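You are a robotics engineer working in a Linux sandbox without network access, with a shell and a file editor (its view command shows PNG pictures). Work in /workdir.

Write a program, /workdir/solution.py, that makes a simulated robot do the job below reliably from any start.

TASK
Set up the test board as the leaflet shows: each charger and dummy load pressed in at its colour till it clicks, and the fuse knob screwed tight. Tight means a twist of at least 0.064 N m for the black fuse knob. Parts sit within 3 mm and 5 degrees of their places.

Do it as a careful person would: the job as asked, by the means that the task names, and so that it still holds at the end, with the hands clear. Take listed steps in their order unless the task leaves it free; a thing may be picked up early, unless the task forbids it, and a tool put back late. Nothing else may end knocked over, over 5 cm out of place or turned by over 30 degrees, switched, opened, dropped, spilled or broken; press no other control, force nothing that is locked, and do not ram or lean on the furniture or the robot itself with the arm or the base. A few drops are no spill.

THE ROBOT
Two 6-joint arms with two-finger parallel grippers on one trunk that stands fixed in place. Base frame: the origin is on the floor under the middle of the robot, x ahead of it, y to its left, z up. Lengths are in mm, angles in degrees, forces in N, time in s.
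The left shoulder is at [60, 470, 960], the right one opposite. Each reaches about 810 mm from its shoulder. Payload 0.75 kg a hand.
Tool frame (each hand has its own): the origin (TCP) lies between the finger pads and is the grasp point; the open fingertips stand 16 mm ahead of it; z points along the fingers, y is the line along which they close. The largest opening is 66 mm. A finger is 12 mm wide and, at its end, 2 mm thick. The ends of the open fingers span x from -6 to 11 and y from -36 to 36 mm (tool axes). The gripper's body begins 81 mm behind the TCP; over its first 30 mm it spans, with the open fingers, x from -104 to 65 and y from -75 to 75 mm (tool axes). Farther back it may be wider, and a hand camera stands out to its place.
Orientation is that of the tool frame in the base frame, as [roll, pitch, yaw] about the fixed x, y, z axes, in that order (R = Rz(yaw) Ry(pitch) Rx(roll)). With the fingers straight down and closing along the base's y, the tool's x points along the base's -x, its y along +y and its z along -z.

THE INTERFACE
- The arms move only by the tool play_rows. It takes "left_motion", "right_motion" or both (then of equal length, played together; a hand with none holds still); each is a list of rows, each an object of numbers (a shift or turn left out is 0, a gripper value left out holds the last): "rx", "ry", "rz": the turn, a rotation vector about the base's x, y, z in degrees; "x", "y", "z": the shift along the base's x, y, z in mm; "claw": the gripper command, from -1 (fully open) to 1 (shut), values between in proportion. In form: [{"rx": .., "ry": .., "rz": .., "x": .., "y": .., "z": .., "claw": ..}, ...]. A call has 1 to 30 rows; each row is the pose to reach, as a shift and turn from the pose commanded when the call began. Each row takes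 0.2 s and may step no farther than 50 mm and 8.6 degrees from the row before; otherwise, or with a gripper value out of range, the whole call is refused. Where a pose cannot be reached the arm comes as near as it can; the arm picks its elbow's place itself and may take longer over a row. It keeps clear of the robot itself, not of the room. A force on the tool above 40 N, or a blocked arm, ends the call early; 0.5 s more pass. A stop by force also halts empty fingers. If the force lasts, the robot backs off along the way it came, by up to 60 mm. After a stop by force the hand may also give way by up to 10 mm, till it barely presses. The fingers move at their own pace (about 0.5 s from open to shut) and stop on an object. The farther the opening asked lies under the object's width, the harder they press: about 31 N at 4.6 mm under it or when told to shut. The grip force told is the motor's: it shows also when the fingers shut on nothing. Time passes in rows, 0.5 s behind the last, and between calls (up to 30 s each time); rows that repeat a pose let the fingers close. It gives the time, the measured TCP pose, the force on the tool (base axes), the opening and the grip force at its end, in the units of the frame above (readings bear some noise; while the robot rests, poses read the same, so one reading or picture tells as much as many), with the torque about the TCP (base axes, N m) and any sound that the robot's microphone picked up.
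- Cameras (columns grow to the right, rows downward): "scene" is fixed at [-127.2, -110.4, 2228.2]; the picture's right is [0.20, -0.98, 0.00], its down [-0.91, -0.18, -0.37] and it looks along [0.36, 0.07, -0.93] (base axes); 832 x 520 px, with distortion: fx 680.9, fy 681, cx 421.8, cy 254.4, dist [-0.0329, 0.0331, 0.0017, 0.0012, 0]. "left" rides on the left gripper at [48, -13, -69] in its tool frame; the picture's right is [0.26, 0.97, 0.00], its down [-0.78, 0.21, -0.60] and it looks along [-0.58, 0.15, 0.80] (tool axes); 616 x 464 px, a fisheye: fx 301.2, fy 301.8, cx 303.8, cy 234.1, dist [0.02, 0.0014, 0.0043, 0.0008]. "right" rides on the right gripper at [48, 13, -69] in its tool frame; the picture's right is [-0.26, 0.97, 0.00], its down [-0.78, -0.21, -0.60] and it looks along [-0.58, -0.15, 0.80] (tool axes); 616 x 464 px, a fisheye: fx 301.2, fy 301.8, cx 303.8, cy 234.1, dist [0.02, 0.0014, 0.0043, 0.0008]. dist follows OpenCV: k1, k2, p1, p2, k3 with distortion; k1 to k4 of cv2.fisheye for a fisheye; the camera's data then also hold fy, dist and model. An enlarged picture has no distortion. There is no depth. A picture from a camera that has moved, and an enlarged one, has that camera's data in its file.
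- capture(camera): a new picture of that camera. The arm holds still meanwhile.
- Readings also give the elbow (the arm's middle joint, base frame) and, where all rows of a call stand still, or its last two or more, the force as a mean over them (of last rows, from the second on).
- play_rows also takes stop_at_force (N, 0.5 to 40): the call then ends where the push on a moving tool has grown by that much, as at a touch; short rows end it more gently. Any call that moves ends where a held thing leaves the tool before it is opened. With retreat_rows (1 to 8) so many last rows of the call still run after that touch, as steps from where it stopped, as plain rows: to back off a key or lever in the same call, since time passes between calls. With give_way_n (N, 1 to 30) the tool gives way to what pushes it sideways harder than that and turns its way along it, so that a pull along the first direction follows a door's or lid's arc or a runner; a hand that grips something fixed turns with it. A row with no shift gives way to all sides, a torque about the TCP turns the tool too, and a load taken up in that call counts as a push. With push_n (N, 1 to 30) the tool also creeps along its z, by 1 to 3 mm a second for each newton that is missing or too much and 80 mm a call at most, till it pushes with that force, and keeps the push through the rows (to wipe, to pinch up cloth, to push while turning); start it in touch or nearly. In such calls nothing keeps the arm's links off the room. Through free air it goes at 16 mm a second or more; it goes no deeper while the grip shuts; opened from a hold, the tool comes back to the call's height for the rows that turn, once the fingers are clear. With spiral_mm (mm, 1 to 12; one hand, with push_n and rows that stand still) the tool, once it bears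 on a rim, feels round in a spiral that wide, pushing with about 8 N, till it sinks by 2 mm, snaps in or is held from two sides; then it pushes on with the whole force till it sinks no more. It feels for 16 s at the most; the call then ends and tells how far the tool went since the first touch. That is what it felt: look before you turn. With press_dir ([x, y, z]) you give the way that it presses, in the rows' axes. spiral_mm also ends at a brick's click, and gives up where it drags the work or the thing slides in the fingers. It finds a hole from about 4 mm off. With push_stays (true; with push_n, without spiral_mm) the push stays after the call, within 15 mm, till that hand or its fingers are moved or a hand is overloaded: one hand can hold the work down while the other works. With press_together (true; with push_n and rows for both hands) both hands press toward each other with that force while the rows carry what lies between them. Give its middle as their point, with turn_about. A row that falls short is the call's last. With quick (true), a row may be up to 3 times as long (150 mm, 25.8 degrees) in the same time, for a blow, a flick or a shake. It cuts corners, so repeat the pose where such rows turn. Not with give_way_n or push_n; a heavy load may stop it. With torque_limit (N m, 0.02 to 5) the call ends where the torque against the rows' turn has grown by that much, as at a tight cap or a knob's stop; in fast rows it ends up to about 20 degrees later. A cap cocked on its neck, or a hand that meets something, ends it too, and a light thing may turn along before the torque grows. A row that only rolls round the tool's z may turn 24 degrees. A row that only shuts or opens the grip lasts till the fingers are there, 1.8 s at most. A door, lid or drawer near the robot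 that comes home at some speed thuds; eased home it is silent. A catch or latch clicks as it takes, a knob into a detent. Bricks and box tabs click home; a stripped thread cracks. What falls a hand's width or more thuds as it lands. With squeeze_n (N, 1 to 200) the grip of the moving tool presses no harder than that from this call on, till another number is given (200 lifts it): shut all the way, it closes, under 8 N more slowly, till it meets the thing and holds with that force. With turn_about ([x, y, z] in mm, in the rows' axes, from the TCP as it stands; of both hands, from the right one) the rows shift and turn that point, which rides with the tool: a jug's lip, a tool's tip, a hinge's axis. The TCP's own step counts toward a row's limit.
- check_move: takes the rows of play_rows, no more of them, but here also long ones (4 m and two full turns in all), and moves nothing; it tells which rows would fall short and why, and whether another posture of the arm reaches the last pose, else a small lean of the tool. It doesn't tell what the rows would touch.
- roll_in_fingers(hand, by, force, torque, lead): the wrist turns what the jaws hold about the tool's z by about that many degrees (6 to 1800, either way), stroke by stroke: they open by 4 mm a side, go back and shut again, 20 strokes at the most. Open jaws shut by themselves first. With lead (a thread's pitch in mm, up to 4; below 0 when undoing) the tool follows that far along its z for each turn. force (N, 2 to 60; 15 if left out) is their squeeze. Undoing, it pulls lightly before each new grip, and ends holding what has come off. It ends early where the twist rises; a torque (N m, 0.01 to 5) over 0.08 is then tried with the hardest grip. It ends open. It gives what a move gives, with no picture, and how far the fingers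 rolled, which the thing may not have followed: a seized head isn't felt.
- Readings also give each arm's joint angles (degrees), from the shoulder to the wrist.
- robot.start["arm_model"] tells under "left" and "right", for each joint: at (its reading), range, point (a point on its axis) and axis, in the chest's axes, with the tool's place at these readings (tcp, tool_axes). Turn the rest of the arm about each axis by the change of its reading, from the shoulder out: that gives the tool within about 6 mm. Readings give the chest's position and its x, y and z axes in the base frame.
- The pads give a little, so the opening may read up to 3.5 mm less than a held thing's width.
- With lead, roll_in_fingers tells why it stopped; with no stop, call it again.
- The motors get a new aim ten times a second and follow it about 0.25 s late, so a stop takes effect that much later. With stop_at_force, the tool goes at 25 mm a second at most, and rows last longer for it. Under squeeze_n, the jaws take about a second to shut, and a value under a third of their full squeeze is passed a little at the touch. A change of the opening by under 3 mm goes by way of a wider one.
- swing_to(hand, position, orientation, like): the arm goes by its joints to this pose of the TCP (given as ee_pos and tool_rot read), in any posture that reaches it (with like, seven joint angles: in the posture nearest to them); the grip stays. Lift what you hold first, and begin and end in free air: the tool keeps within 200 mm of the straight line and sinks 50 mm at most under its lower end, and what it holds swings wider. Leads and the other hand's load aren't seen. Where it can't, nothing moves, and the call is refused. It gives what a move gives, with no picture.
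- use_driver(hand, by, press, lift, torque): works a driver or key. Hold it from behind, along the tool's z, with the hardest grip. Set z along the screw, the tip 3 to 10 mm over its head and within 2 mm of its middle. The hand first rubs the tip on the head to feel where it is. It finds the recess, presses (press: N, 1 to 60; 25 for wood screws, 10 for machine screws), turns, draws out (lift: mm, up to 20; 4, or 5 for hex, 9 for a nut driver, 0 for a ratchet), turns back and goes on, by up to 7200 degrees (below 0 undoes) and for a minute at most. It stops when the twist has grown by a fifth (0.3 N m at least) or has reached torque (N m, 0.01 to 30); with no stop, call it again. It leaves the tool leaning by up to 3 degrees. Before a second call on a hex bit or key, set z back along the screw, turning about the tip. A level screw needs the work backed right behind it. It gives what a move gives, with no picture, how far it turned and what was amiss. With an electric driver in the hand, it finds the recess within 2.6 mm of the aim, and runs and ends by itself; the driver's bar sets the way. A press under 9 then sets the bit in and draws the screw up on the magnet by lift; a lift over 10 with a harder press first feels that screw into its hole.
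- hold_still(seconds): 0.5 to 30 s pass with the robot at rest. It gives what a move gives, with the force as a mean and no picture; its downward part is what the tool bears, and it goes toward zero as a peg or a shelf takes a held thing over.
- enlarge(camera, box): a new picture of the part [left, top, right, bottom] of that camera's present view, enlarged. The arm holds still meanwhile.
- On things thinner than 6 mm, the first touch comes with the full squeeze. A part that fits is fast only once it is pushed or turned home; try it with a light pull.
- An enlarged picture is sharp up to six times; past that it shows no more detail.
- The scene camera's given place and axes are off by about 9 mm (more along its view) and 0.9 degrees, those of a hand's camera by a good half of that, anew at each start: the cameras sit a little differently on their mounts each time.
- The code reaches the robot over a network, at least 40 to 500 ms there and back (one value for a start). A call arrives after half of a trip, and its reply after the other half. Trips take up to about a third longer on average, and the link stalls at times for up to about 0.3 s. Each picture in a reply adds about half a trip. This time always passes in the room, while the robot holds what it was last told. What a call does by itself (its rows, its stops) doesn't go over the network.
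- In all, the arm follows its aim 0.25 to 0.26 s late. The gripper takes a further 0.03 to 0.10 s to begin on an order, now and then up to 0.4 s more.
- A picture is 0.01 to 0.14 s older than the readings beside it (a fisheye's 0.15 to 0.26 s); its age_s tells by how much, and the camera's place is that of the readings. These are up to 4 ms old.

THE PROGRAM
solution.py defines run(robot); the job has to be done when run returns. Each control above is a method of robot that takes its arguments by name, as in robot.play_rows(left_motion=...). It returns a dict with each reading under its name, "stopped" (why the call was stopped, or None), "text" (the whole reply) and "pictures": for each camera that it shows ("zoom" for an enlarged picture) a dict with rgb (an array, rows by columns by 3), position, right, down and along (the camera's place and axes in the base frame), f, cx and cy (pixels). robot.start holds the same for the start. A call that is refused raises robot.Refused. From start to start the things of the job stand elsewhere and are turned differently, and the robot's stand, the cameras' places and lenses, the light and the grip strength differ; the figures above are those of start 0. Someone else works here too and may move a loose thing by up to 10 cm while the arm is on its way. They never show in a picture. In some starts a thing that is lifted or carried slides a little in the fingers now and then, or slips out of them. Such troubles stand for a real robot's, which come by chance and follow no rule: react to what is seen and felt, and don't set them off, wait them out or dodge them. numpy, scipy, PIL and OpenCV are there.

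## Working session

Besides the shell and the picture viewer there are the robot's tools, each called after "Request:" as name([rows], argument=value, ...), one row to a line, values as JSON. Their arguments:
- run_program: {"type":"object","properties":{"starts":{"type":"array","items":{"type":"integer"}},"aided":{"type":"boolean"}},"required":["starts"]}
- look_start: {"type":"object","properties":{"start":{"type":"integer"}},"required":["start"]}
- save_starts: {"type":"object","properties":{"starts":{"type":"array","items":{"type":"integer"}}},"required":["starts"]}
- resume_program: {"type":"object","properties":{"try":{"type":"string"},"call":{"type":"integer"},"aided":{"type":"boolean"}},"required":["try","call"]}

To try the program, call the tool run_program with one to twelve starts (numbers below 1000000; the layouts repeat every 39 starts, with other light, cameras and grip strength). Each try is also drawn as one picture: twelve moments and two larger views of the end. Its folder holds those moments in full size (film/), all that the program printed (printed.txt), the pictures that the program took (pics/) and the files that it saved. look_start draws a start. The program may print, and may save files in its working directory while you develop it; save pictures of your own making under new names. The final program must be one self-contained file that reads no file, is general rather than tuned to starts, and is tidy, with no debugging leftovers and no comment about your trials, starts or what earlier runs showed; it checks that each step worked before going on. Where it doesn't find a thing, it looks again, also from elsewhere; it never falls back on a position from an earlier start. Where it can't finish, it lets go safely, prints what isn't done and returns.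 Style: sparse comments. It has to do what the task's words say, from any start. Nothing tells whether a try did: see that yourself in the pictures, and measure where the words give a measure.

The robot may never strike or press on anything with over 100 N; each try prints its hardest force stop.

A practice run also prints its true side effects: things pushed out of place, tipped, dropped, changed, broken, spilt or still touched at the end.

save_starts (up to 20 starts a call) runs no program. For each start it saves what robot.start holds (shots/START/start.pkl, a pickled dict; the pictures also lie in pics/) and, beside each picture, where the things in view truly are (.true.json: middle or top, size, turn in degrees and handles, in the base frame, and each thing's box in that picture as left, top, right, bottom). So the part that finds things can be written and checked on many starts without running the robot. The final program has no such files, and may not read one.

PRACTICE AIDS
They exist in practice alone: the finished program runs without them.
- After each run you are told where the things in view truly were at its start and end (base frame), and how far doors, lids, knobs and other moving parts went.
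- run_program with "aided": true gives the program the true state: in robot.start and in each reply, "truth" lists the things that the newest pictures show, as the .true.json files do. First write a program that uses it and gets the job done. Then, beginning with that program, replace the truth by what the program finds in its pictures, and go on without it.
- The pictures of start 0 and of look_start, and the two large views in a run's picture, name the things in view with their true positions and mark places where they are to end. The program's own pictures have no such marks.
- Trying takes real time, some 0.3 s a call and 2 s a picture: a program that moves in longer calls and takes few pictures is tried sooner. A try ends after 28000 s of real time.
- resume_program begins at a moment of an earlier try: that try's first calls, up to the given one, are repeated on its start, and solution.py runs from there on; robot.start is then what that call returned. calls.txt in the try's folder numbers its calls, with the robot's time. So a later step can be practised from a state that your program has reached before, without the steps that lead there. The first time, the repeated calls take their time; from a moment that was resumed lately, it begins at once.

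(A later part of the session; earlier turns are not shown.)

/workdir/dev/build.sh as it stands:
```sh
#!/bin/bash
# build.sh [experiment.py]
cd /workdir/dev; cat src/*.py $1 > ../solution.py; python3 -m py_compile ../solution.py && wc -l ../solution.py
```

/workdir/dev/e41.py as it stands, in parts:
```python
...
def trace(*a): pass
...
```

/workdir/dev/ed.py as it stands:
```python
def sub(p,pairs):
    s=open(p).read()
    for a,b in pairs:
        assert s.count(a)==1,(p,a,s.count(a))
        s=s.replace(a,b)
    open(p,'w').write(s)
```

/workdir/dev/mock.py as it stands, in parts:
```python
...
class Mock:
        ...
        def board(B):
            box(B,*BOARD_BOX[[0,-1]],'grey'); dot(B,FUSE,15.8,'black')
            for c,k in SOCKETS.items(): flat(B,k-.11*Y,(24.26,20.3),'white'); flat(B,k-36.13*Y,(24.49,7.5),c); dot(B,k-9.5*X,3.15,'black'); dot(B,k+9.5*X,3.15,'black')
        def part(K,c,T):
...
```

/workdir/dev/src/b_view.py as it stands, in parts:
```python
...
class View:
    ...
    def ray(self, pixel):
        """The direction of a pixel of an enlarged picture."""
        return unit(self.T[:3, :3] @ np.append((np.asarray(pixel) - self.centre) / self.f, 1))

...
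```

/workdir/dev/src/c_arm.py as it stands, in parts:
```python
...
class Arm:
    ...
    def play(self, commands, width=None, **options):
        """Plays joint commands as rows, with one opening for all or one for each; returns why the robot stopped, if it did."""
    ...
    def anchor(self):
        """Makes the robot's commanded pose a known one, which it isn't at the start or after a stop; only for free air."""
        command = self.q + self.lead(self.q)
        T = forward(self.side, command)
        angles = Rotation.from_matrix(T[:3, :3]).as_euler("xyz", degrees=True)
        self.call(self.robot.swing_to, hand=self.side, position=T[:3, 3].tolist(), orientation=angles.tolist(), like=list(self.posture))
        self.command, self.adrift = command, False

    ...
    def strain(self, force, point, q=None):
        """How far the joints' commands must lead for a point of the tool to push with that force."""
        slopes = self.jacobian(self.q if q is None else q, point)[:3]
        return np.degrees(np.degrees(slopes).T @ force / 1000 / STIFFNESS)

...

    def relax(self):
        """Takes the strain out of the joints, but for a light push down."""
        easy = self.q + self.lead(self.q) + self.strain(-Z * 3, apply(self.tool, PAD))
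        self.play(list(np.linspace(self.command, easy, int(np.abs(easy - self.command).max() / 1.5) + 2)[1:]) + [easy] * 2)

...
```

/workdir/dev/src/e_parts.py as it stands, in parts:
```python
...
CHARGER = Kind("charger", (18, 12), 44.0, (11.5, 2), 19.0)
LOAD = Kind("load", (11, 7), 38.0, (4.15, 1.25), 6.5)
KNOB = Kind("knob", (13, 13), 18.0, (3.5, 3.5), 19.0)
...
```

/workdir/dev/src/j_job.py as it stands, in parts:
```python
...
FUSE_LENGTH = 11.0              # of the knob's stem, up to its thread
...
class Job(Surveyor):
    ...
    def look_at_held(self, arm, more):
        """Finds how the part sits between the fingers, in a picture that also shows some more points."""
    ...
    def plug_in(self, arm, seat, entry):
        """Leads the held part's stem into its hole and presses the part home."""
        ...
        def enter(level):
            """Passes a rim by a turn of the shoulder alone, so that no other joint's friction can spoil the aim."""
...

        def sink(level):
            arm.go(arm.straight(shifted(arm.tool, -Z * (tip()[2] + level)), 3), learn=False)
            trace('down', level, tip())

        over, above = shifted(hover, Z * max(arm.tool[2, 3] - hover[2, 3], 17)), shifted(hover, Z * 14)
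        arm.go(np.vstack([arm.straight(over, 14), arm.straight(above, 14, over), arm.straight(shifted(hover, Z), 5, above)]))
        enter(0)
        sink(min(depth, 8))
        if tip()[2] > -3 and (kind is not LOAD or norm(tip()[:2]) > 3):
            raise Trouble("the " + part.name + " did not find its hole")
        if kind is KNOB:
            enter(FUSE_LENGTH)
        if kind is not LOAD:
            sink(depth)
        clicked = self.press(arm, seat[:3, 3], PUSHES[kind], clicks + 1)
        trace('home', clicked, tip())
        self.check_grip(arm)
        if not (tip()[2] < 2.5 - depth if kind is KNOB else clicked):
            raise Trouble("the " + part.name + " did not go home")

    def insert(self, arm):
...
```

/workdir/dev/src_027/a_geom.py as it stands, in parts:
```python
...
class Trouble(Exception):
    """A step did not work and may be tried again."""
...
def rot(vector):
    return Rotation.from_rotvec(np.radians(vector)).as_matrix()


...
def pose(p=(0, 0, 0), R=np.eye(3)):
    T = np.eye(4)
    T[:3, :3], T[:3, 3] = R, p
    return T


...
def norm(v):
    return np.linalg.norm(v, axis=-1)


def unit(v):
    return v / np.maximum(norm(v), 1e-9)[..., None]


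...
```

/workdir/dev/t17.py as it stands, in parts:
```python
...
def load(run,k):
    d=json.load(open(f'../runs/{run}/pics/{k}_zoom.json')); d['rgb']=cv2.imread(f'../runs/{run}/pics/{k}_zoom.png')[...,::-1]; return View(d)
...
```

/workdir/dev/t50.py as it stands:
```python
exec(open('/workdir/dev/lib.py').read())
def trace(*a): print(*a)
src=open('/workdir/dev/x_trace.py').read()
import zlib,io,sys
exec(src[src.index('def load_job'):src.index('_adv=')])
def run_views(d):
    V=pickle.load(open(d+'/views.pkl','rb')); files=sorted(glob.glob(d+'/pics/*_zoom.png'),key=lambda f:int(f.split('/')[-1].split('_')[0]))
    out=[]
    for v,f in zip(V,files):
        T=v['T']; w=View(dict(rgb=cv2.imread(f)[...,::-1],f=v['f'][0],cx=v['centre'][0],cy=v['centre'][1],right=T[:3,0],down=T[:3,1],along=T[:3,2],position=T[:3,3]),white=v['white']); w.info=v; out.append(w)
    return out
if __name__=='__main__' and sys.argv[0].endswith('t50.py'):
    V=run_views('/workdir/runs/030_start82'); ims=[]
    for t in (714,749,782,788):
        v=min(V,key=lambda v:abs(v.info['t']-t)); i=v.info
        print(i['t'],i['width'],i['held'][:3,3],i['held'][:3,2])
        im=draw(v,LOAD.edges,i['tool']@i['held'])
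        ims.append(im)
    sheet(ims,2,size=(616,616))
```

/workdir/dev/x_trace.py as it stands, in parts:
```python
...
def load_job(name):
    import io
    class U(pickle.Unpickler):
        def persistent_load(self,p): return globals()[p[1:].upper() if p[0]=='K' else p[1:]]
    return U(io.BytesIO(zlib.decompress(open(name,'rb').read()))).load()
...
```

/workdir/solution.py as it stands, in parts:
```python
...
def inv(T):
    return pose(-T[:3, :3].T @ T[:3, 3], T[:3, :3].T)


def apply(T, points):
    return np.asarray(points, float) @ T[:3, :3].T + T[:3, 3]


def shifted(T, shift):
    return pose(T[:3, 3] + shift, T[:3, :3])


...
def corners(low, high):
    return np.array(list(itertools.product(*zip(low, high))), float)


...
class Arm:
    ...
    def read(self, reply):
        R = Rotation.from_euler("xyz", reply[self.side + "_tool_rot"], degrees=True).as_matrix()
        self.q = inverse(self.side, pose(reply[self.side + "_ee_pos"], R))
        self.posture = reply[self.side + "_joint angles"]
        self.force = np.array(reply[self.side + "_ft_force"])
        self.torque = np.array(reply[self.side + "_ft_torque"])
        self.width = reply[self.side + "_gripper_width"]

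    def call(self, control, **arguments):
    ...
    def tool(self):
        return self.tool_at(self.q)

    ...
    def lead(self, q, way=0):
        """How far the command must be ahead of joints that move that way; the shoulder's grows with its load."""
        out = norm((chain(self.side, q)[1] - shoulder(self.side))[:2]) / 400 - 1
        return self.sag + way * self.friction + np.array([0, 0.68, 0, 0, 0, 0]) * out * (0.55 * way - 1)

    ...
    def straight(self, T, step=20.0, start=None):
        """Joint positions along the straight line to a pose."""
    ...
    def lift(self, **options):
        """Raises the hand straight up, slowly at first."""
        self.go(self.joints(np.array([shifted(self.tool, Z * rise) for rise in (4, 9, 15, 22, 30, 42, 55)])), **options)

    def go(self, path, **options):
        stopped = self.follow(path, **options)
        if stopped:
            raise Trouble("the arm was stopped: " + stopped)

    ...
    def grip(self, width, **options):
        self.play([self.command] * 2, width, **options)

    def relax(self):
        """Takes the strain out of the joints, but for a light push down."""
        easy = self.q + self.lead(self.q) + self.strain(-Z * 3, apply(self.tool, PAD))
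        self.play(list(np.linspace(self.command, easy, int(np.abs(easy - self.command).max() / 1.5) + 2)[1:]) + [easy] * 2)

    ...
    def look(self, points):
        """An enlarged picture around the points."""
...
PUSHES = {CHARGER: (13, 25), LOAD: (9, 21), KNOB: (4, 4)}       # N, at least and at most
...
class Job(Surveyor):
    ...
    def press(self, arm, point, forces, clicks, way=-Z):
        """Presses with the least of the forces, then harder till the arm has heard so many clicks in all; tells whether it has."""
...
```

```bash
cd /workdir/dev; cut -c1-300 e30.py | head -60; cd ../runs/040_start207; grep -n -B8 -A1 TROUBLE trace.txt | cut -c1-160 | head -70; ls job*; grep -n -E "5[5-9][0-9]\.[0-9]" calls.txt | cut -c1-160 | head -40
```

```text
import base64
def restore(robot):
    open('j.pkl','wb').write(base64.b64decode(JOB)); job=load_job('j.pkl')
    for a in job.arms:
        a.robot=robot; a.read(robot.start); a.command=a.q.copy()
    return job
def peek(job,arm,label):
    red=job.bench.parts[0]; got={}
    orig=arm.call
    def call(control,**k):
        r=orig(control,**k); got['r']=r; return r
    arm.call=call
    v=arm.look(apply(red.T,corners((-50,-50,0),(70,50,44)))); del arm.call
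    w=copy.copy(v); w.hide(apply(red.T,CHARGER.body),8)
    b=fit_board(w,job.bench.board,True,sigma=(8,8,.8,.4,.4,2))
    f=fit_part(v,red,b.T@red.seat@(red.twin if hasattr(red,'twin') else np.eye(4)),False,sigma=(2,2,2,4,4,3))
    D=inv(b.T@red.seat)@f.T
    print(label,'shares',round(b.share,2),b.count,round(f.share,2),'shift',D[:3,3],'rot',rotvec(D[:3,:3]),'tool',(inv(b.T@red.seat)@arm.tool)[:3,3],
          [(t['centre'],t.get('tilt'),t.get('foot_top_z')) for t in got['r'].get('truth',[]) if 'red' in t['name'] and 'charger' in t['name']],flush=True)
def run(robot):
    job=restore(robot); arm=job.arms[1]; bench=job.bench; red=bench.parts[0]
    arm.command=arm.q+np.array([-2.07,-0.44,1.63,-0.79,1.99,-0.27])
    bench.set_board(board_pose((440.6,-127.2,39.4)))
    way=unit(np.array([-7.5,-44.4,0]))
    experiment(job,arm,red,way)
1-126 --- advance wall 1165 cpu 116
2-195 refined red charger False (0.00 0.00)
3:195 TROUBLE the red charger is no longer where it was
4-206 --- advance wall 1244 cpu 124
--
70-533 refined blue charger True (0.22 0.27)
71-550 gripped blue charger left 0.39 35.20 (36 36) [-38.42 48.03 87.04 75.55 40.4 67.8 ]
72-550 plan 41 7.12 False
73-560 held blue charger 0.93 150 [2.81 0.85 2.62] [-0.1 2.1 -0.34]
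74-560 seat 1.00 90 [-0.45 0.24 -0.1 ] [0.28 0.07 0.08]
75-569 hover 1.04 [-0.91 1.26 5.16] [-47.12 35.16 86.62 -36.39 21.05 48.5 ]
76-572 in [-0.71 -0.58 -1.89]
77-574 down 8 [-0.43 1.24 -2.66]
78:574 TROUBLE the blue charger did not find its hole
79-583 --- advance wall 1909 cpu 147
80-586 held blue charger 0.91 148 [ 0.57 -0.29 -0.77] [0.03 0.31 0.02]
81-586 seat 0.99 95 [-0.82 0.36 -0.05] [0.22 0.03 0.09]
82-599 hover 0.86 [-0.85 1.3 5.15] [-47.29 35.13 86.87 -36.4 20.28 48. ]
83-601 in [-0.17 0.28 -0.38]
84-604 down 8 [-0.72 2.58 -0.81]
85:604 TROUBLE the blue charger did not find its hole
86-613 --- advance wall 1982 cpu 148
87-616 held blue charger 0.87 141 [ 0.89 0.31 -0.74] [0.08 1.33 0. ]
88-616 seat 0.99 95 [-0.66 0.55 -0.27] [0.27 0.1 0.07]
89-626 hover 0.59 [1.08 1. 4.53] [-47.5 35.01 87.83 -39.53 18.75 50.39]
90-628 in [ 0.68 -0.44 -1.4 ]
91-631 down 8 [-0.26 1.25 -2.11]
92:631 TROUBLE the blue charger did not find its hole
93-640 --- advance wall 2048 cpu 149
--
96-673 refined blue charger True (0.97 0.82)
97-689 gripped blue charger left 0.92 35.30 (36 36) [-55.97 45.56 93.44 19.98 88.75 18.63]
98-689 plan 41 7.12 False
99-699 held blue charger 0.86 140 [ 1.73 0.79 -1.07] [ 0.13 0.82 -0.15]
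100-699 seat 0.94 80 [-0.48 0.66 -0.21] [0.28 0.1 0.01]
101-722 hover 0.29 [0.02 2.23 4.26] [-47.64 36.6 83.88 -28.98 23.27 40.55]
102-724 in [-0.46 1.39 -1.41]
103-727 down 8 [-0.35 2.07 -1.67]
104:727 TROUBLE the blue charger did not find its hole
105-736 --- advance wall 2234 cpu 154
job1043.pkl
job1095.pkl
job126.pkl
job206.pkl
job268.pkl
job338.pkl
job464.pkl
job526.pkl
job583.pkl
job613.pkl
job640.pkl
job661.pkl
job736.pkl
job768.pkl
job823.pkl
job875.pkl
job935.pkl
job984.pkl
167:167 553.0 s play_rows
168:168 560.4 s play_rows
169:169 561.4 s enlarge
170:170 567.0 s play_rows
171:171 569.0 s play_rows
172:172 571.9 s play_rows
173:173 574.2 s play_rows
174:174 576.1 s play_rows
175:175 578.3 s play_rows
176:176 580.8 s play_rows
177:177 583.4 s play_rows
178:178 585.8 s play_rows
179:179 586.9 s enlarge
180:180 590.7 s play_rows
181:181 592.7 s play_rows
182:182 594.7 s play_rows
183:183 596.7 s play_rows
184:184 598.7 s play_rows
```

```bash
cd /workdir/runs; for s in 040_start214 040_start205 040_start213 040_start216 037_start195; do echo $s; grep -B4 -A1 "TROUBLE.*hole" $s/trace.txt | cut -c1-120 | head -14;  done
```

```text
040_start214
470 seat 1.00 117 [-1.79 -0.51 -0.49] [-0.09 0.12 -0.18]
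484 hover 0.68 [-0.64 1.28 4.46] [ -39.92 49.94 59.89 -36.64 43.85 -112.84]
487 in [ 0.54 -0.03 0.78]
489 down 8 [-0.82 1.7 0.55]
489 TROUBLE the white charger did not find its hole
497 --- advance wall 1843 cpu 138
--
500 seat 1.00 125 [-2.15 -0.68 -0.54] [-0.06 0.14 -0.25]
511 hover 0.33 [-1.15 0.75 4.08] [ -40.04 49.6 60.52 -36.44 43.07 -113.12]
514 in [-1.88 -0.54 -0.18]
516 down 8 [-1.82 0.93 -0.09]
516 TROUBLE the white charger did not find its hole
524 --- advance wall 1904 cpu 139
--
040_start205
764 seat 0.93 125 [-0.83 -1.26 -0.6 ] [ 0.06 -0.2 0.19]
774 hover 0.85 [-0.39 1.23 4.16] [51.16 40.15 66.08 -7.24 53.13 21.2 ]
776 in [ 0.06 1.86 -0.56]
778 down 6.50 [-0.41 3.49 -1.11]
778 TROUBLE the yellow load did not find its hole
786 --- advance wall 2277 cpu 155
040_start213
040_start216
1108 seat 0.88 107 [-0.33 1.31 0.74] [-0.42 0.37 0.2 ]
1132 hover 1.03 [-0.56 -0.71 2.82] [ 49.91 52.61 43.13 -15.3 62.83 36.95]
1135 in [-1.27 -1.83 -0.46]
1137 down 6.50 [-2.61 -2.87 -0.57]
1137 TROUBLE the white load did not find its hole
1145 --- advance wall 2995 cpu 200
037_start195
670 seat 0.72 105 [-0.34 -0.78 0.41] [-0.05 -0.22 -0.04]
678 hover 1.24 [-1.09 -0.06 2.6 ] [58.36 50.52 46.92 9.08 62.59 -8.4 ]
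679 in [-3.1 0.85 0.41]
681 down 6.50 [-5.21 1.02 -0.71]
681 TROUBLE the white load did not find its hole
686 --- advance wall 1105 cpu 114
```

```bash
cd /workdir/runs; grep -E " (778|77[6-9])\.[0-9] s" 040_start205/calls.txt;  grep -E " (48[7-9])\.[0-9] s" 040_start214/calls.txt; grep -E " (68[0-2])\.[0-9] s" 037_start195/calls.txt; grep -A9 "^686" 037_start195/trace.txt | cut -c1-100
cd /workdir/dev; cat > mk50.py <<'E'
import base64
jobs={574:'040_start207/job583.pkl',778:'040_start205/job786.pkl',489:'040_start214/job497.pkl',681:'037_start195/job686.pkl'}
s="\nimport base64\nJOBS={"+",".join(f"{t}:{base64.b64encode(open('/workdir/runs/'+f,'rb').read())!r}" for t,f in jobs.items())+"}\n"
s+='''
def run(robot):
    t=min(JOBS,key=lambda t:abs(t-robot.start['time_s']))
    open('j.pkl','wb').write(base64.b64decode(JOBS[t])); job=load_job('j.pkl')
    for a in job.arms:
        a.robot=robot; a.read(robot.start); a.command=a.q+a.lead(a.q)
    arm=next(a for a in job.arms if a.part); part=arm.part; kind=part.kind
    seat=job.bench.board@part.seat
    tip=lambda: apply(inv(seat)@arm.tool@arm.held,kind.tip)
    print('before',tip(),arm.q)
    r=arm.call(robot.play_rows,**{arm.side+'_motion':[{'x':0}]*2},push_n=PUSHES[kind][0],spiral_mm=3.5,press_dir=[0,0,-1])
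    print(r['text']); print('after',tip(),arm.q,arm.clicks,arm.tool[:3,2]); q=arm.q.copy()
    arm.command=arm.q+arm.lead(arm.q)
    c=arm.clicks
    r=arm.call(robot.hold_still,seconds=1); print('still',tip(),arm.q-q)
    arm.look(apply(seat,corners((-45,-45,0),(45,45,40))))
    if tip()[2]>1.5-kind.stem:
        arm.go(arm.straight(shifted(arm.tool, -Z * (tip()[2] + kind.stem)), 3), learn=False); print('sunk',tip())
        print(job.press(arm,seat[:3,3],PUSHES[kind],c+1),tip())
    q=arm.q.copy(); arm.relax(); print('relaxed',tip(),arm.q-q); arm.grip(arm.span+8); print('open',tip(),arm.q-q)
    arm.part=None; arm.lift(); print('lifted',tip())
    arm.look(apply(seat,corners((-45,-45,0),(45,45,40))))
'''
open('e50.py','w').write(s)
E
python3 mk50.py; ./build.sh "x_trace.py e50.py"; ls -la ../solution.py
```

```text
262 777.8 s play_rows
263 779.6 s play_rows
159 488.8 s play_rows
338 680.6 s play_rows
339 681.5 s play_rows
340 682.8 s play_rows
686 --- advance wall 1105 cpu 114
687 held white load 0.79 96 [-0.1 0.1 0.14] [-0.12 0.12 0.01]
687 seat 0.87 92 [ 0.05 1.13 -0.34] [-0.52 0.11 0.5 ]
692 hover 0.86 [-1.25 0.48 6.2 ] [58.57 51.13 45.14 8.39 63.78 -8.1 ]
693 in [-0.07 -0.26 -3.2 ]
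694 SOUND ['heard: snap']
694 down 6.50 [-0.16 0.01 -6.06]
696 pressed 9 True
696 home True [-0.22 0.36 -6.09]
701 --- advance wall 1133 cpu 116
2200 ../solution.py
-rw-r--r-- 1 agent agent 1044820 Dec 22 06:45 ../solution.py
```

Request:
resume_program(try="040_start207", call=173)

```text
start 207: the program ran to its end; ended at 590 s after 12 calls; force stops 0; side effects: none; picture: runs/041_start207/film.png
truly, at the start (base frame, mm): test board middle [460.0, 79.0, 772.0], turned -174.0 degrees; red charger middle [510.0, 316.0, 788.0], turned -90.0 degrees; red dummy load middle [409.0, -299.0, 792.0], turned -95.0 degrees; white charger middle [444.0, 384.0, 788.0], turned -90.0 degrees; white dummy load middle [546.0, -242.0, 792.0], turned -95.0 degrees; blue charger middle [601.0, 223.0, 762.0], turned -75.0 degrees; blue dummy load middle [415.0, -231.0, 792.0], turned -95.0 degrees; yellow charger middle [510.0, 384.0, 788.0], turned -90.0 degrees; yellow dummy load middle [475.0, -304.0, 792.0], turned -95.0 degrees; green charger middle [355.0, 234.0, 762.0], turned 130.0 degrees; green dummy load middle [481.0, -236.0, 792.0], turned -95.0 degrees; black fuse knob middle [635.0, -170.0, 769.0], turned 93.0 degrees; charger block middle [510.0, 350.0, 763.0], turned -90.0 degrees; load block middle [478.0, -270.0, 763.0], turned -95.0 degrees
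truly, at the end (base frame, mm): test board middle [412.0, -16.0, 772.0], turned -153.0 degrees; red charger middle [550.0, 44.0, 808.0], turned -153.0 degrees; red dummy load middle [409.0, -299.0, 792.0], turned -95.0 degrees; white charger middle [497.0, 16.0, 808.0], turned 27.0 degrees; white dummy load middle [546.0, -242.0, 792.0], turned -95.0 degrees; blue charger middle [443.0, -11.0, 808.0], turned 27.0 degrees; blue dummy load middle [415.0, -231.0, 792.0], turned -95.0 degrees; yellow charger middle [455.0, -160.0, 762.0], turned -142.0 degrees; yellow dummy load middle [475.0, -304.0, 792.0], turned -95.0 degrees; green charger middle [337.0, -65.0, 808.0], turned -153.0 degrees; green dummy load middle [481.0, -236.0, 792.0], turned -95.0 degrees; black fuse knob middle [635.0, -170.0, 769.0], turned 93.0 degrees; load block middle [478.0, -270.0, 763.0], turned -95.0 degrees; charger block middle [510.0, 350.0, 763.0], turned -90.0 degrees; gashed adapter box lid middle [836.0, 99.0, 798.0], turned to -0.0 degrees (shut 0.0, open 170.0); gashed adapter box middle [836.0, 95.0, 774.0], turned -92.0 degrees
truly, parts that move: free end of the full spare tape roll turns from -10 (shut) to 178 (open) degrees: 0 at the start, 0 to 0 on the way, 0 at the end; flat adapter box lid turns from 0 (shut) to 170 (open) degrees: -0 at the start, -0 to -0 on the way, -0 at the end; gashed adapter box lid turns from 0 (shut) to 170 (open) degrees: -0 at the start, -0 to -0 on the way, -0 at the end; small flat box lid turns from 0 (shut) to 170 (open) degrees: -0 at the start, -0 to -0 on the way, -0 at the end; long box lid turns from 0 (shut) to 170 (open) degrees: -0 at the start, -0 to -0 on the way, -0 at the end
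before [ 0.38  0.23 -3.5 ] [-47.19  36.03  86.71 -37.44  20.54  49.35]
time_s: 572.8
left_ee_pos: [440.7, -5.7, 846.3]
left_tool_rot: [-179.9, 43.8, 114.4]
left_ft_force: [1.0, -0.1, 2.8]
left_mean force: [-1.55, 1.28, 8.09]
left_ft_torque: [0.15, -0.05, 0.22]
left_gripper_width: 35.3
left_grip_force: 29.9
left_joint angles: [47.2, 37.6, 0.0, 87.2, 44.8, 18.1, -57.0]
left_elbow: [214.4, 301.6, 1161.9]
right_ee_pos: [208.5, -471.1, 1070.4]
right_tool_rot: [179.9, 0.8, 179.5]
right_ft_force: [0.4, 0.0, -0.1]
right_mean force: [0.16, 0.15, 0.13]
right_ft_torque: [0.0, 0.0, 0.04]
right_gripper_width: 66.1
right_grip_force: 0.0
right_joint angles: [-0.7, -40.8, 0.0, 122.3, 0.1, 97.7, -0.2]
right_elbow: [-88.0, -468.1, 1226.2]
left joints allow a turn about the tool's z of: [120.0, -230.0]
the left tool went since the first touch: [1.1, -2.0, -11.0]
chest position: [-0.1, 0.1, 959.9]
chest axes: [[1.0, 0.0, 0.0002], [0.0, 1.0, -0.0002], [-0.0002, 0.0002, 1.0]]
stopped in row 2 (left hand): it sank and bears again, or is held from two sides; the commanded pose is now the measured one
after [  0.25   4.81 -14.3 ] [-47.19  37.48  87.27 -45.17  18.09  57.23] 4 [ 0.31 -0.63 -0.71]
still [  0.2    4.71 -14.31] [ 0.01 -0.01  0.02 -0.03 -0.    0.04]
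sunk [  0.17   5.03 -14.21]
True [  0.25   1.92 -22.01]
relaxed [  0.52   1.52 -22.32] [-0.01  0.02 -0.09  0.6   0.2  -0.52]
open [  0.68   1.77 -22.24] [ 0.02  0.04 -0.09  0.08  0.24  0.01]
lifted [ 0.58 -0.84 28.68]
```

Request:
resume_program(try="040_start205", call=262)

```text
start 205: the program ran to its end; ended at 800 s after 7 calls; force stops 0; side effects: none; picture: runs/042_start205/film.png
truly, at the start (base frame, mm): test board middle [520.0, -13.0, 772.0], turned -84.0 degrees; red charger middle [560.0, 266.0, 788.0], turned -90.0 degrees; red dummy load middle [489.0, -343.0, 792.0], turned -90.0 degrees; white charger middle [423.0, 453.0, 762.0], turned 165.0 degrees; white dummy load middle [621.0, -275.0, 792.0], turned -90.0 degrees; blue charger middle [635.0, 175.0, 762.0], turned 131.0 degrees; blue dummy load middle [489.0, -275.0, 792.0], turned -90.0 degrees; yellow charger middle [560.0, 334.0, 788.0], turned -90.0 degrees; yellow dummy load middle [555.0, -343.0, 792.0], turned -90.0 degrees; green charger middle [494.0, 266.0, 788.0], turned -90.0 degrees; green dummy load middle [555.0, -275.0, 792.0], turned -90.0 degrees; black fuse knob middle [695.0, -356.0, 769.0], turned 133.0 degrees; charger block middle [560.0, 300.0, 763.0], turned -90.0 degrees; packing tape roll middle [620.0, 464.0, 774.0], turned -101.0 degrees; free end of the full spare tape roll middle [374.0, 690.0, 984.0], turned to 0.0 degrees (shut -10.0, open 178.0); load block middle [555.0, -309.0, 763.0], turned -90.0 degrees
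truly, at the end (base frame, mm): test board middle [421.0, 9.0, 772.0], turned -55.0 degrees; red charger middle [343.0, 138.0, 808.0], turned -55.0 degrees; red dummy load middle [489.0, -343.0, 792.0], turned -90.0 degrees; white charger middle [377.0, 89.0, 808.0], turned -55.0 degrees; white dummy load middle [621.0, -275.0, 792.0], turned -90.0 degrees; blue charger middle [412.0, 39.0, 808.0], turned -55.0 degrees; blue dummy load middle [489.0, -275.0, 792.0], turned -90.0 degrees; yellow charger middle [446.0, -10.0, 808.0], turned 125.0 degrees; yellow dummy load middle [446.0, -10.0, 855.0], turned -55.0 degrees; green charger middle [584.0, 115.0, 762.0], turned -37.0 degrees; green dummy load middle [498.0, -50.0, 802.0], turned -55.0 degrees; black fuse knob middle [695.0, -356.0, 769.0], turned 133.0 degrees; free end of the full spare tape roll middle [374.0, 690.0, 984.0], turned to 0.0 degrees (shut -10.0, open 178.0); twelve volt two amp adapter box lid middle [150.0, 764.0, 1008.0], turned to -0.0 degrees (shut 0.0, open 170.0); twelve volt two amp adapter box middle [150.0, 760.0, 984.0], turned -87.0 degrees; full spare tape roll middle [360.0, 750.0, 984.0], turned -90.0 degrees
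truly, parts that move: free end of the full spare tape roll turns from -10 (shut) to 178 (open) degrees: 0 at the start, 0 to 0 on the way, 0 at the end; twelve volt two amp adapter box lid turns from 0 (shut) to 170 (open) degrees: -0 at the start, -0 to -0 on the way, -0 at the end; gashed adapter box lid turns from 0 (shut) to 170 (open) degrees: -0 at the start, -0 to -0 on the way, -0 at the end; flat adapter box lid turns from 0 (shut) to 170 (open) degrees: -0 at the start, -0 to -0 on the way, -0 at the end; long box lid turns from 0 (shut) to 170 (open) degrees: -0 at the start, -0 to -0 on the way, -0 at the end; small flat box lid turns from 0 (shut) to 170 (open) degrees: -0 at the start, -0 to -0 on the way, -0 at the end
before [-0.02  0.52 -5.79] [51.08 40.89 66.59 -7.17 51.84 21.11]
time_s: 793.0
left_ee_pos: [205.0, 472.6, 1070.6]
left_tool_rot: [179.9, 0.3, 179.8]
left_ft_force: [0.3, 0.0, 0.3]
left_mean force: [0.1, -0.17, 0.05]
left_ft_torque: [0.0, 0.0, 0.04]
left_gripper_width: 50.4
left_grip_force: 0.1
left_joint angles: [-1.0, -41.1, 0.0, 122.5, 0.0, 98.4, -1.2]
left_elbow: [-94.1, 469.2, 1225.6]
right_ee_pos: [452.2, -16.0, 870.7]
right_tool_rot: [179.1, 23.0, -146.6]
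right_ft_force: [0.1, 0.5, 13.1]
right_mean force: [-1.16, -1.65, 10.09]
right_ft_torque: [-0.28, 0.12, -0.25]
right_gripper_width: 20.9
right_grip_force: 29.3
right_joint angles: [51.2, 40.5, 0.0, 68.0, -7.9, 49.6, 21.4]
right_elbow: [211.6, -282.5, 1149.9]
right joints allow a turn about the tool's z of: [150.0, -190.0]
the right tool went since the first touch: [0.4, 0.2, -0.9]
chest position: [-0.2, 0.2, 959.9]
chest axes: [[1.0, 0.0, 0.0002], [0.0, 1.0, 0.0001], [-0.0002, -0.0001, 1.0]]
after [-0.21  2.34 -6.6 ] [51.17 40.32 68.2  -7.88 49.48 21.54] 1 [ 0.35  0.24 -0.91]
still [-0.15  2.42 -6.61] [-0.02  0.01 -0.01  0.06 -0.01 -0.15]
relaxed [-0.07  2.66 -6.58] [ 0.04 -0.01  0.04 -0.22 -0.08  0.45]
open [  1.44  -2.21 -21.93] [ 0.02  1.4   0.01 -0.1   0.42  0.53]
lifted [ 4.14 -8.66 10.17]
```

```bash
cd /workdir/dev; cat > t92.py <<'E'
exec(open('/workdir/dev/t71.py').read().split("if sys.argv[0]")[0])
import re
def vec(s): return np.array([float(x) for x in s.split()])
rows=[]
for d in sorted(glob.glob('/workdir/runs/03[4-7]_*')+glob.glob('/workdir/runs/040_*')):
    if not os.path.exists(d+'/views.pkl') or not os.path.exists(d+'/trace.txt'): continue
    V=pickle.load(open(d+'/views.pkl','rb')); S=None
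    for l in open(d+'/trace.txt'):
        w=l.split(); br=re.findall(r'\[([^\]]*)\]',l)
        if w[1]=='gripped': S=np.zeros(3); n=0; side=w[4]; width=float(w[6])
        if w[1]=='plan': lean=int(w[2])
        if w[1]=='held' and S is not None: S=S+vec(br[0]); n+=1; t=int(w[0]); name=w[2:4]; sh=float(w[4])
        if w[1]=='seat': ss=vec(br[0])
        if w[1]=='home' and w[2]=='True' and name[1]!='knob':
            v=min(V,key=lambda v:abs(v['t']-t)); H=v['held']; kind=CHARGER if name[1]=='charger' else LOAD
            e=vec(br[0])+Z*kind.stem; cam=inv(v['tool'])@v['T']; ray=unit(apply(H,kind.middle)-cam[:3,3])
            rows.append(dict(d=d[-12:],t=t,name=name,side=side,lean=lean,n=n,S=S,e=e,et=H[:3,:3]@e,ray=ray,sh=sh,H=H,ss=ss,width=width))
pickle.dump(rows,open('/tmp/rows.pkl','wb'))
for k in ('charger','load'):
    R=[r for r in rows if r['name'][1]==k and r['n']==1]
    print(k,len(R))
    for lo,hi in ((0,13),(20,35),(40,60)):
        Q=[r for r in R if lo<=r['lean']<=hi]
        if not Q: continue
        et=np.array([r['et'] for r in Q]); S=np.array([r['S'] for r in Q]); ray=np.array([r['ray'] for r in Q])
        print(' lean',lo,hi,len(Q),'et mean',et.mean(0),'sd',et.std(0),'S mean',S.mean(0),'sd',S.std(0),'ray',ray.mean(0))
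        a,b=(et*ray).sum(1),(S*ray).sum(1); print('    along ray: err %.2f+-%.2f shift %.2f+-%.2f slope %.2f'%(a.mean(),a.std(),b.mean(),b.std(),np.polyfit(b,a,1)[0]))
E
sed -i '1a import os' t92.py; python3 t92.py
```

```text
charger 79
 lean 0 13 14 et mean [-0.11  0.18  0.56] sd [0.3  0.32 0.33] S mean [0.1  0.64 0.36] sd [1.09 0.7  1.29] ray [-0.44  0.11  0.89]
    along ray: err 0.56+-0.35 shift 0.35+-1.11 slope 0.02
 lean 20 35 17 et mean [0.03 0.2  0.71] sd [0.51 0.34 0.43] S mean [0.51 0.42 0.02] sd [1.26 0.84 1.17] ray [-0.45  0.12  0.88]
    along ray: err 0.63+-0.48 shift -0.19+-1.37 slope 0.12
 lean 40 60 48 et mean [0.   0.08 0.86] sd [0.79 0.47 0.7 ] S mean [0.84 0.12 0.5 ] sd [1.04 0.85 1.26] ray [-0.41  0.1   0.9 ]
    along ray: err 0.79+-0.72 shift 0.10+-1.25 slope 0.07
load 84
 lean 0 13 38 et mean [-0.39  0.    0.22] sd [0.45 0.48 0.89] S mean [ 0.04 -0.11 -0.29] sd [0.62 0.29 0.72] ray [-0.47 -0.13  0.87]
    along ray: err 0.36+-0.77 shift -0.26+-0.69 slope 0.41
 lean 20 35 32 et mean [-0.38 -0.18  0.43] sd [0.78 0.38 0.61] S mean [ 0.11 -0.19 -0.12] sd [0.88 0.46 0.65] ray [-0.45 -0.14  0.88]
    along ray: err 0.56+-0.67 shift -0.14+-0.62 slope 0.39
 lean 40 60 14 et mean [-0.25 -0.24  0.28] sd [0.75 0.65 0.59] S mean [-0.16 -0.07  0.01] sd [0.58 0.32 0.91] ray [-0.44 -0.14  0.89]
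    along ray: err 0.40+-0.73 shift 0.09+-0.90 slope -0.03
```

```bash
cd /workdir/dev; PYTHONPATH=. python3 - <<'E'
from ed import sub
sub('src/c_arm.py',[('''which it isn't at the start or after a stop; only for free air."""''','''which it isn't at the start or after a stop."""'''),
('''    def relax(self):''','''    def seek(self, force):
        """Feels round for a hole under the held part, and pushes the part in."""
        r=self.call(self.robot.play_rows, **{self.side + "_motion": [{"z": 0}] * 2}, push_n=force, spiral_mm=4, press_dir=[0, 0, -1])
        trace('seek', [row for row in r["text"].splitlines() if "first touch" in row])
        self.adrift = True
        self.anchor()

    def relax(self):''')])
sub('src/j_job.py',[('''        sink(min(depth, 8))
        if tip()[2] > -3 and (kind is not LOAD or norm(tip()[:2]) > 3):
            raise Trouble("the " + part.name + " did not find its hole")
        if kind is KNOB:
            enter(FUSE_LENGTH)
        if kind is not LOAD:
            sink(depth)
        clicked = self.press(arm, seat[:3, 3], PUSHES[kind], clicks + 1)
''','''        sink(min(depth, 8))
        if tip()[2] < -3 and kind is not LOAD:
            if kind is KNOB:
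                enter(FUSE_LENGTH)
            sink(depth)
        if tip()[2] > -0.45 * depth and arm.clicks == clicks:
            if kind is not KNOB and norm(tip()[:2]) < 6:
                arm.seek(PUSHES[kind][0])
                trace('sought', tip())
            if tip()[2] > -0.45 * depth and arm.clicks == clicks:
                raise Trouble("the " + part.name + " did not find its hole")
        clicked = self.press(arm, seat[:3, 3], PUSHES[kind], clicks + 1)
''')])
s=open('mk50.py').read()
i=s.index("    print('before'"); j=s.index("'''\nopen('e50")
s=s[:i]+'''    arm.anchor(); print('anchored',tip(),arm.q)
    if kind is LOAD: seat=shifted(seat,seat[:3,:3]@(tip()*(1,1,0)))
    if (inv(seat)@arm.tool@arm.held)[0,0]<0: seat=seat@pose(R=rot(Z*180))
    for off in ((0,2.2,0),(-3,0,0),(2,-2,0)):
        if arm.clicks>n0 or tip()[2]<-4.5:
            c=arm.clicks; base=arm.command.copy()
            for f in (4,8,12,16,20,24):
                arm.play([base+arm.strain(Z*f,seat[:3,3])]*2)
                if tip()[2]>-3-(kind is CHARGER)*10: break
            print('pulled',f,tip(),arm.clicks-c); n0=arm.clicks
        arm.lift()
        job.look_at_held(arm,apply(seat, corners((-45, -45, 0), (45, 45, 0))))
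        s2=shifted(seat,seat[:3,:3]@off)
        try: job.plug_in(arm,s2,shifted(s2, Z * kind.stem) @ inv(arm.held)); print('ok',tip())
        except Trouble as e: print('trouble',e,tip())
        arm.relax()
    q=arm.q.copy(); arm.grip(arm.span+8); print('open',tip(),arm.q-q)
    arm.part=None; arm.lift(); print('lifted',tip())
    arm.look(apply(seat,corners((-45,-45,0),(45,45,40))))
'''+s[j:]
s=s.replace("    seat=job.bench.board@part.seat\n","    seat=job.bench.board@part.seat; n0=arm.clicks\n")
open('mk50.py','w').write(s)
E
python3 mk50.py; ./build.sh "x_trace.py e50.py"
```

```text
2217 ../solution.py
```

Request:
resume_program(try="040_start205", call=262)

```text
start 205: the program ran to its end; ended at 881 s after 48 calls; force stops 0; side effects: none; picture: runs/043_start205/film.png
truly, at the start (base frame, mm): test board middle [520.0, -13.0, 772.0], turned -84.0 degrees; red charger middle [560.0, 266.0, 788.0], turned -90.0 degrees; red dummy load middle [489.0, -343.0, 792.0], turned -90.0 degrees; white charger middle [423.0, 453.0, 762.0], turned 165.0 degrees; white dummy load middle [621.0, -275.0, 792.0], turned -90.0 degrees; blue charger middle [635.0, 175.0, 762.0], turned 131.0 degrees; blue dummy load middle [489.0, -275.0, 792.0], turned -90.0 degrees; yellow charger middle [560.0, 334.0, 788.0], turned -90.0 degrees; yellow dummy load middle [555.0, -343.0, 792.0], turned -90.0 degrees; green charger middle [494.0, 266.0, 788.0], turned -90.0 degrees; green dummy load middle [555.0, -275.0, 792.0], turned -90.0 degrees; black fuse knob middle [695.0, -356.0, 769.0], turned 133.0 degrees; charger block middle [560.0, 300.0, 763.0], turned -90.0 degrees; packing tape roll middle [620.0, 464.0, 774.0], turned -101.0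 degrees; free end of the full spare tape roll middle [374.0, 690.0, 984.0], turned to 0.0 degrees (shut -10.0, open 178.0); load block middle [555.0, -309.0, 763.0], turned -90.0 degrees
truly, at the end (base frame, mm): test board middle [421.0, 9.0, 772.0], turned -55.0 degrees; red charger middle [343.0, 138.0, 808.0], turned -55.0 degrees; red dummy load middle [489.0, -343.0, 792.0], turned -90.0 degrees; white charger middle [377.0, 89.0, 808.0], turned -55.0 degrees; white dummy load middle [621.0, -275.0, 792.0], turned -90.0 degrees; blue charger middle [412.0, 39.0, 808.0], turned -55.0 degrees; blue dummy load middle [489.0, -275.0, 792.0], turned -90.0 degrees; yellow charger middle [446.0, -10.0, 808.0], turned 125.0 degrees; yellow dummy load middle [446.0, -10.0, 855.0], turned -56.0 degrees; green charger middle [584.0, 115.0, 762.0], turned -37.0 degrees; green dummy load middle [498.0, -50.0, 802.0], turned -55.0 degrees; black fuse knob middle [695.0, -356.0, 769.0], turned 133.0 degrees; free end of the full spare tape roll middle [374.0, 690.0, 984.0], turned to 0.0 degrees (shut -10.0, open 178.0); twelve volt two amp adapter box lid middle [150.0, 764.0, 1008.0], turned to -0.0 degrees (shut 0.0, open 170.0); twelve volt two amp adapter box middle [150.0, 760.0, 984.0], turned -87.0 degrees; full spare tape roll middle [360.0, 750.0, 984.0], turned -90.0 degrees
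truly, parts that move: free end of the full spare tape roll turns from -10 (shut) to 178 (open) degrees: 0 at the start, 0 to 0 on the way, 0 at the end; twelve volt two amp adapter box lid turns from 0 (shut) to 170 (open) degrees: -0 at the start, -0 to -0 on the way, -0 at the end
anchored [-0.09  0.51 -5.8 ] [51.06 40.87 66.62 -7.08 51.8  21.14]
pulled 12 [-0.57  1.96 -0.94] -1
trouble the yellow load did not find its hole [-2.57  6.87 -0.94]
trouble the yellow load did not go home [-0.04  1.99 -7.68]
pulled 16 [-3.48 13.72 15.85] 0
ok [-0.75  3.09 -7.58]
open [-0.41  3.26 -7.46] [-0.   -0.03  0.08 -0.24 -0.08  0.03]
lifted [ 0.18  3.24 47.86]
```

Request:
resume_program(try="040_start207", call=173)

```text
start 207: the program ran to its end; ended at 668 s after 47 calls; force stops 0; side effects: none; picture: runs/044_start207/film.png
truly, at the start (base frame, mm): test board middle [460.0, 79.0, 772.0], turned -174.0 degrees; red charger middle [510.0, 316.0, 788.0], turned -90.0 degrees; red dummy load middle [409.0, -299.0, 792.0], turned -95.0 degrees; white charger middle [444.0, 384.0, 788.0], turned -90.0 degrees; white dummy load middle [546.0, -242.0, 792.0], turned -95.0 degrees; blue charger middle [601.0, 223.0, 762.0], turned -75.0 degrees; blue dummy load middle [415.0, -231.0, 792.0], turned -95.0 degrees; yellow charger middle [510.0, 384.0, 788.0], turned -90.0 degrees; yellow dummy load middle [475.0, -304.0, 792.0], turned -95.0 degrees; green charger middle [355.0, 234.0, 762.0], turned 130.0 degrees; green dummy load middle [481.0, -236.0, 792.0], turned -95.0 degrees; black fuse knob middle [635.0, -170.0, 769.0], turned 93.0 degrees; charger block middle [510.0, 350.0, 763.0], turned -90.0 degrees; load block middle [478.0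, -270.0, 763.0], turned -95.0 degrees
truly, at the end (base frame, mm): test board middle [412.0, -15.0, 772.0], turned -153.0 degrees; red charger middle [550.0, 44.0, 808.0], turned -153.0 degrees; red dummy load middle [409.0, -299.0, 792.0], turned -95.0 degrees; white charger middle [497.0, 16.0, 808.0], turned 27.0 degrees; white dummy load middle [546.0, -242.0, 792.0], turned -95.0 degrees; blue charger middle [443.0, -11.0, 808.0], turned 27.0 degrees; blue dummy load middle [415.0, -231.0, 792.0], turned -95.0 degrees; yellow charger middle [455.0, -160.0, 762.0], turned -142.0 degrees; yellow dummy load middle [475.0, -304.0, 792.0], turned -95.0 degrees; green charger middle [337.0, -65.0, 808.0], turned -153.0 degrees; black fuse knob middle [635.0, -170.0, 769.0], turned 93.0 degrees; load block middle [478.0, -270.0, 763.0], turned -95.0 degrees; charger block middle [510.0, 350.0, 763.0], turned -90.0 degrees; gashed adapter box lid middle [836.0, 99.0, 798.0], turned to -0.0 degrees (shut 0.0, open 170.0); gashed adapter box middle [836.0, 95.0, 774.0], turned -92.0 degrees
truly, parts that move: gashed adapter box lid turns from 0 (shut) to 170 (open) degrees: -0 at the start, -0 to -0 on the way, -0 at the end
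anchored [ 0.6  -0.6  -4.35] [-47.19  36.08  86.64 -36.88  20.8   48.89]
trouble the blue charger did not find its hole [-1.74  5.51 -3.79]
trouble the blue charger did not find its hole [-2.94  5.48 -2.04]
ok [ -0.04  -0.86 -19.21]
open [  0.2   -1.29 -19.55] [-0.01  0.01 -0.    0.08  0.09 -0.07]
lifted [ 0.47 -1.54 35.07]
```

```bash
cd /workdir/runs; cut -c1-170 043_start205/trace.txt; echo; cut -c1-170 044_start207/trace.txt
```

```text
779 SOUND ['heard: pop']
782 held yellow load 0.98 131 [1.66 0.36 0.62] [-0.1 0.1 -0.16]
787 hover 0.44 [-0.32 0.86 3.95] [51.06 40.92 64.44 -7.27 53.71 21.31]
788 in [-1.37 1.25 -0.19]
790 down 6.50 [-1.87 3.76 -0.82]
806 seek ['the right tool went since the first touch: [-0.6, 0.0, -0.3]']
807 sought [-2.57 4.67 -0.94]
811 held yellow load 0.95 126 [ 0.68 0.09 -0.75] [-0.12 1.03 0.1 ]
815 hover 0.48 [-0.35 0.84 3.89] [51.17 39.99 66.47 -6.94 51.5 21.39]
817 in [ 0.39 -0.54 -0.54]
818 down 6.50 [-0.25 1.58 -0.67]
832 STOP stopped in row 2 (right hand): it sank and bears again, or is held from two sides; the commanded pose is now the measured one
832 seek ['the right tool went since the first touch: [0.2, -3.0, -6.2]']
833 sought [ 2.35 1.56 -6.27]
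838 pressed 21 False
838 home False [ 2.96 1.99 -7.68]
846 held yellow load 0.90 107 [ 3.07 0.13 -2.29] [-0.2 8.25 -0.11]
855 hover 0.74 [-0.57 1.31 5.42] [ 51.76 35.54 77.04 -14.21 38.74 28.03]
856 in [ 0.13 0.86 -0.75]
857 down 6.50 [-0.64 3.54 -0.79]
873 STOP stopped in row 2 (right hand): it sank and bears again, or is held from two sides; the commanded pose is now the measured one
873 SOUND ['heard: snap']
873 seek ['the right tool went since the first touch: [-0.5, 2.7, -7.0]']
874 sought [-3.36 5.34 -7.59]
876 pressed 9 True
876 home True [-2.75 5.09 -7.58]

573 held blue charger 0.90 146 [-0. -0.03 -1.45] [-0.02 0.85 0.13]
582 hover 0.62 [-0.07 1.47 4.95] [-47.2 35.7 86.24 -38.16 20.47 49.99]
583 in [ 0.04 1.32 -0.53]
585 down 8 [-1.25 4.54 -0.51]
602 seek ['the left tool went since the first touch: [-0.9, 3.0, -3.8]']
602 sought [-1.74 3.31 -3.79]
606 held blue charger 0.93 144 [-7.4 -0.27 2.89] [ 0.35 -10.84 0.1 ]
614 hover 0.72 [0.58 1.58 4.59] [-47.97 38.28 76.6 -15.18 34.92 26.64]
616 in [ 1.29 0.92 -0.3 ]
617 down 8 [ 0.8 4.18 -0.32]
634 seek ['the left tool went since the first touch: [-0.2, 0.9, -2.1]']
635 sought [ 0.06 5.48 -2.04]
639 held blue charger 0.95 146 [-2.34 0.19 -0.09] [-0.21 -2.97 -0.38]
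655 hover 1.48 [-0.77 2.34 6.23] [-48.64 38.88 74.26 -12.07 38.98 23.95]
657 in [-1.34 -0.19 -2.27]
658 down 8 [-1.33 0.25 -6.16]
660 down 19.00 [ -1.71 1.15 -13.62]
662 SOUND ['heard: snap']
662 pressed 13 True
662 home True [ -2.04 1.14 -19.21]
```

```bash
cd /workdir/runs; for d in 03[2-7]_* 040_*; do [ -f $d/trace.txt ] && awk -v d=$d '/ held /{name=$4} / down /{dn=$0; z=$0; sub(/\]/,"",z); n=split(z,a," "); zz=a[n]} / pressed /{f=$3} / home /{print name,zz,f,$3,d,dn}' $d/trace.txt; done > /tmp/dn.txt; echo chargers; grep charger /tmp/dn.txt | sort -k2,2gr | head -8 | cut -c1-100; echo loads; grep load /tmp/dn.txt | sort -k2,2gr | head -22| cut -c1-100; echo knobs;  grep knob /tmp/dn.txt | sort -k2,2gr | head -5| cut -c1-100; awk '{print $1,$3,$4}' /tmp/dn.txt | sort | uniq -c
```

```text
chargers
charger -7.21 13 True 037_start198 385 down 19.00 [ 0. 3.46 -7.21]
charger -7.56 17 True 037_start198 698 down 19.00 [-0.25 0.87 -7.56]
charger -7.65 13 True 037_start198 280 down 19.00 [-2.24 -0.07 -7.65]
charger -9.65 13 True 035_start143 388 down 19.00 [ 0.2 2.43 -9.65]
charger -12.34 13 True 040_start214 632 down 19.00 [ -0.94 2.08 -12.34]
charger -12.46 13 True 040_start204 244 down 19.00 [ -2.31 0.03 -12.46]
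charger -12.52 13 True 037_start197 340 down 19.00 [ 0.32 0.84 -12.52]
charger -12.57 13 True 037_start201 489 down 19.00 [ -0.66 2.58 -12.57]
loads
load -0.69 9 True 036_start185 695 down 6.50 [-1.37 -0.22 -0.69]
load -0.73 21 False 032_start112 636 down 6.50 [ 3.6 7.04 -0.73]
load -0.81 9 True 032_start112 713 down 6.50 [ 1.6 0.13 -0.81]
load -0.81 9 True 040_start208 886 down 6.50 [-1.51 2.43 -0.81]
load -1.18 9 True 036_start194 691 down 6.50 [ 0.43 2.12 -1.18]
load -1.25 9 True 037_start198 897 down 6.50 [ 0.95 0.84 -1.25]
load -1.5 21 False 040_start213 852 down 6.50 [ 0.02 0.96 -1.5 ]
load -1.56 13 True 040_start208 1015 down 6.50 [ 0.47 1.59 -1.56]
load -2.13 9 True 037_start201 606 down 6.50 [-1.55 -1.54 -2.13]
load -2.88 9 True 037_start197 803 down 6.50 [-0.79 0.35 -2.88]
load -2.97 9 True 037_start197 724 down 6.50 [-0.15 -0.36 -2.97]
load -3.52 9 True 037_start197 682 down 6.50 [ 0. 0.36 -3.52]
load -3.55 9 True 040_start213 884 down 6.50 [ 0.35 0.81 -3.55]
load -4.28 9 True 040_start216 1230 down 6.50 [-0.15 -0.44 -4.28]
load -4.38 9 True 040_start204 791 down 6.50 [ 0.22 -0.13 -4.38]
load -4.6 9 True 040_start204 724 down 6.50 [ 0.21 0.16 -4.6 ]
load -4.67 9 True 036_start194 654 down 6.50 [ 0.11 -0.39 -4.67]
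load -4.73 9 True 037_start200 721 down 6.50 [-0.06 -0.61 -4.73]
load -4.76 9 True 040_start214 867 down 6.50 [-0.12 0.66 -4.76]
load -4.79 9 True 037_start195 798 down 6.50 [ 0.06 0.13 -4.79]
load -4.8 9 True 040_start204 900 down 6.50 [-0.2 -0.23 -4.8 ]
load -4.8 9 True 040_start212 819 down 6.50 [ 0.3 -0.45 -4.8 ]
knobs
knob -11.75 4 False 032_start112 752 down 15.00 [ -2.18 2.7 -11.75]
knob -12.39 4 True 032_start112 768 down 15.00 [ 1.41 -2.02 -12.39]
knob -12.98 4 False 040_start204 1034 down 15.00 [ -0.64 0.72 -12.98]
knob -13.02 4 False 040_start205 1090 down 15.00 [ 0.67 0.21 -13.02]
knob -14.18 4 False 040_start207 1172 down 15.00 [ 0.22 -0.39 -14.18]
     93 charger 13 True
      4 charger 17 True
      2 charger 21 True
      3 charger 25 False
      1 charger 25 True
     19 knob 4 False
      1 knob 4 True
      1 load 13 True
      2 load 21 False
     99 load 9 True
```

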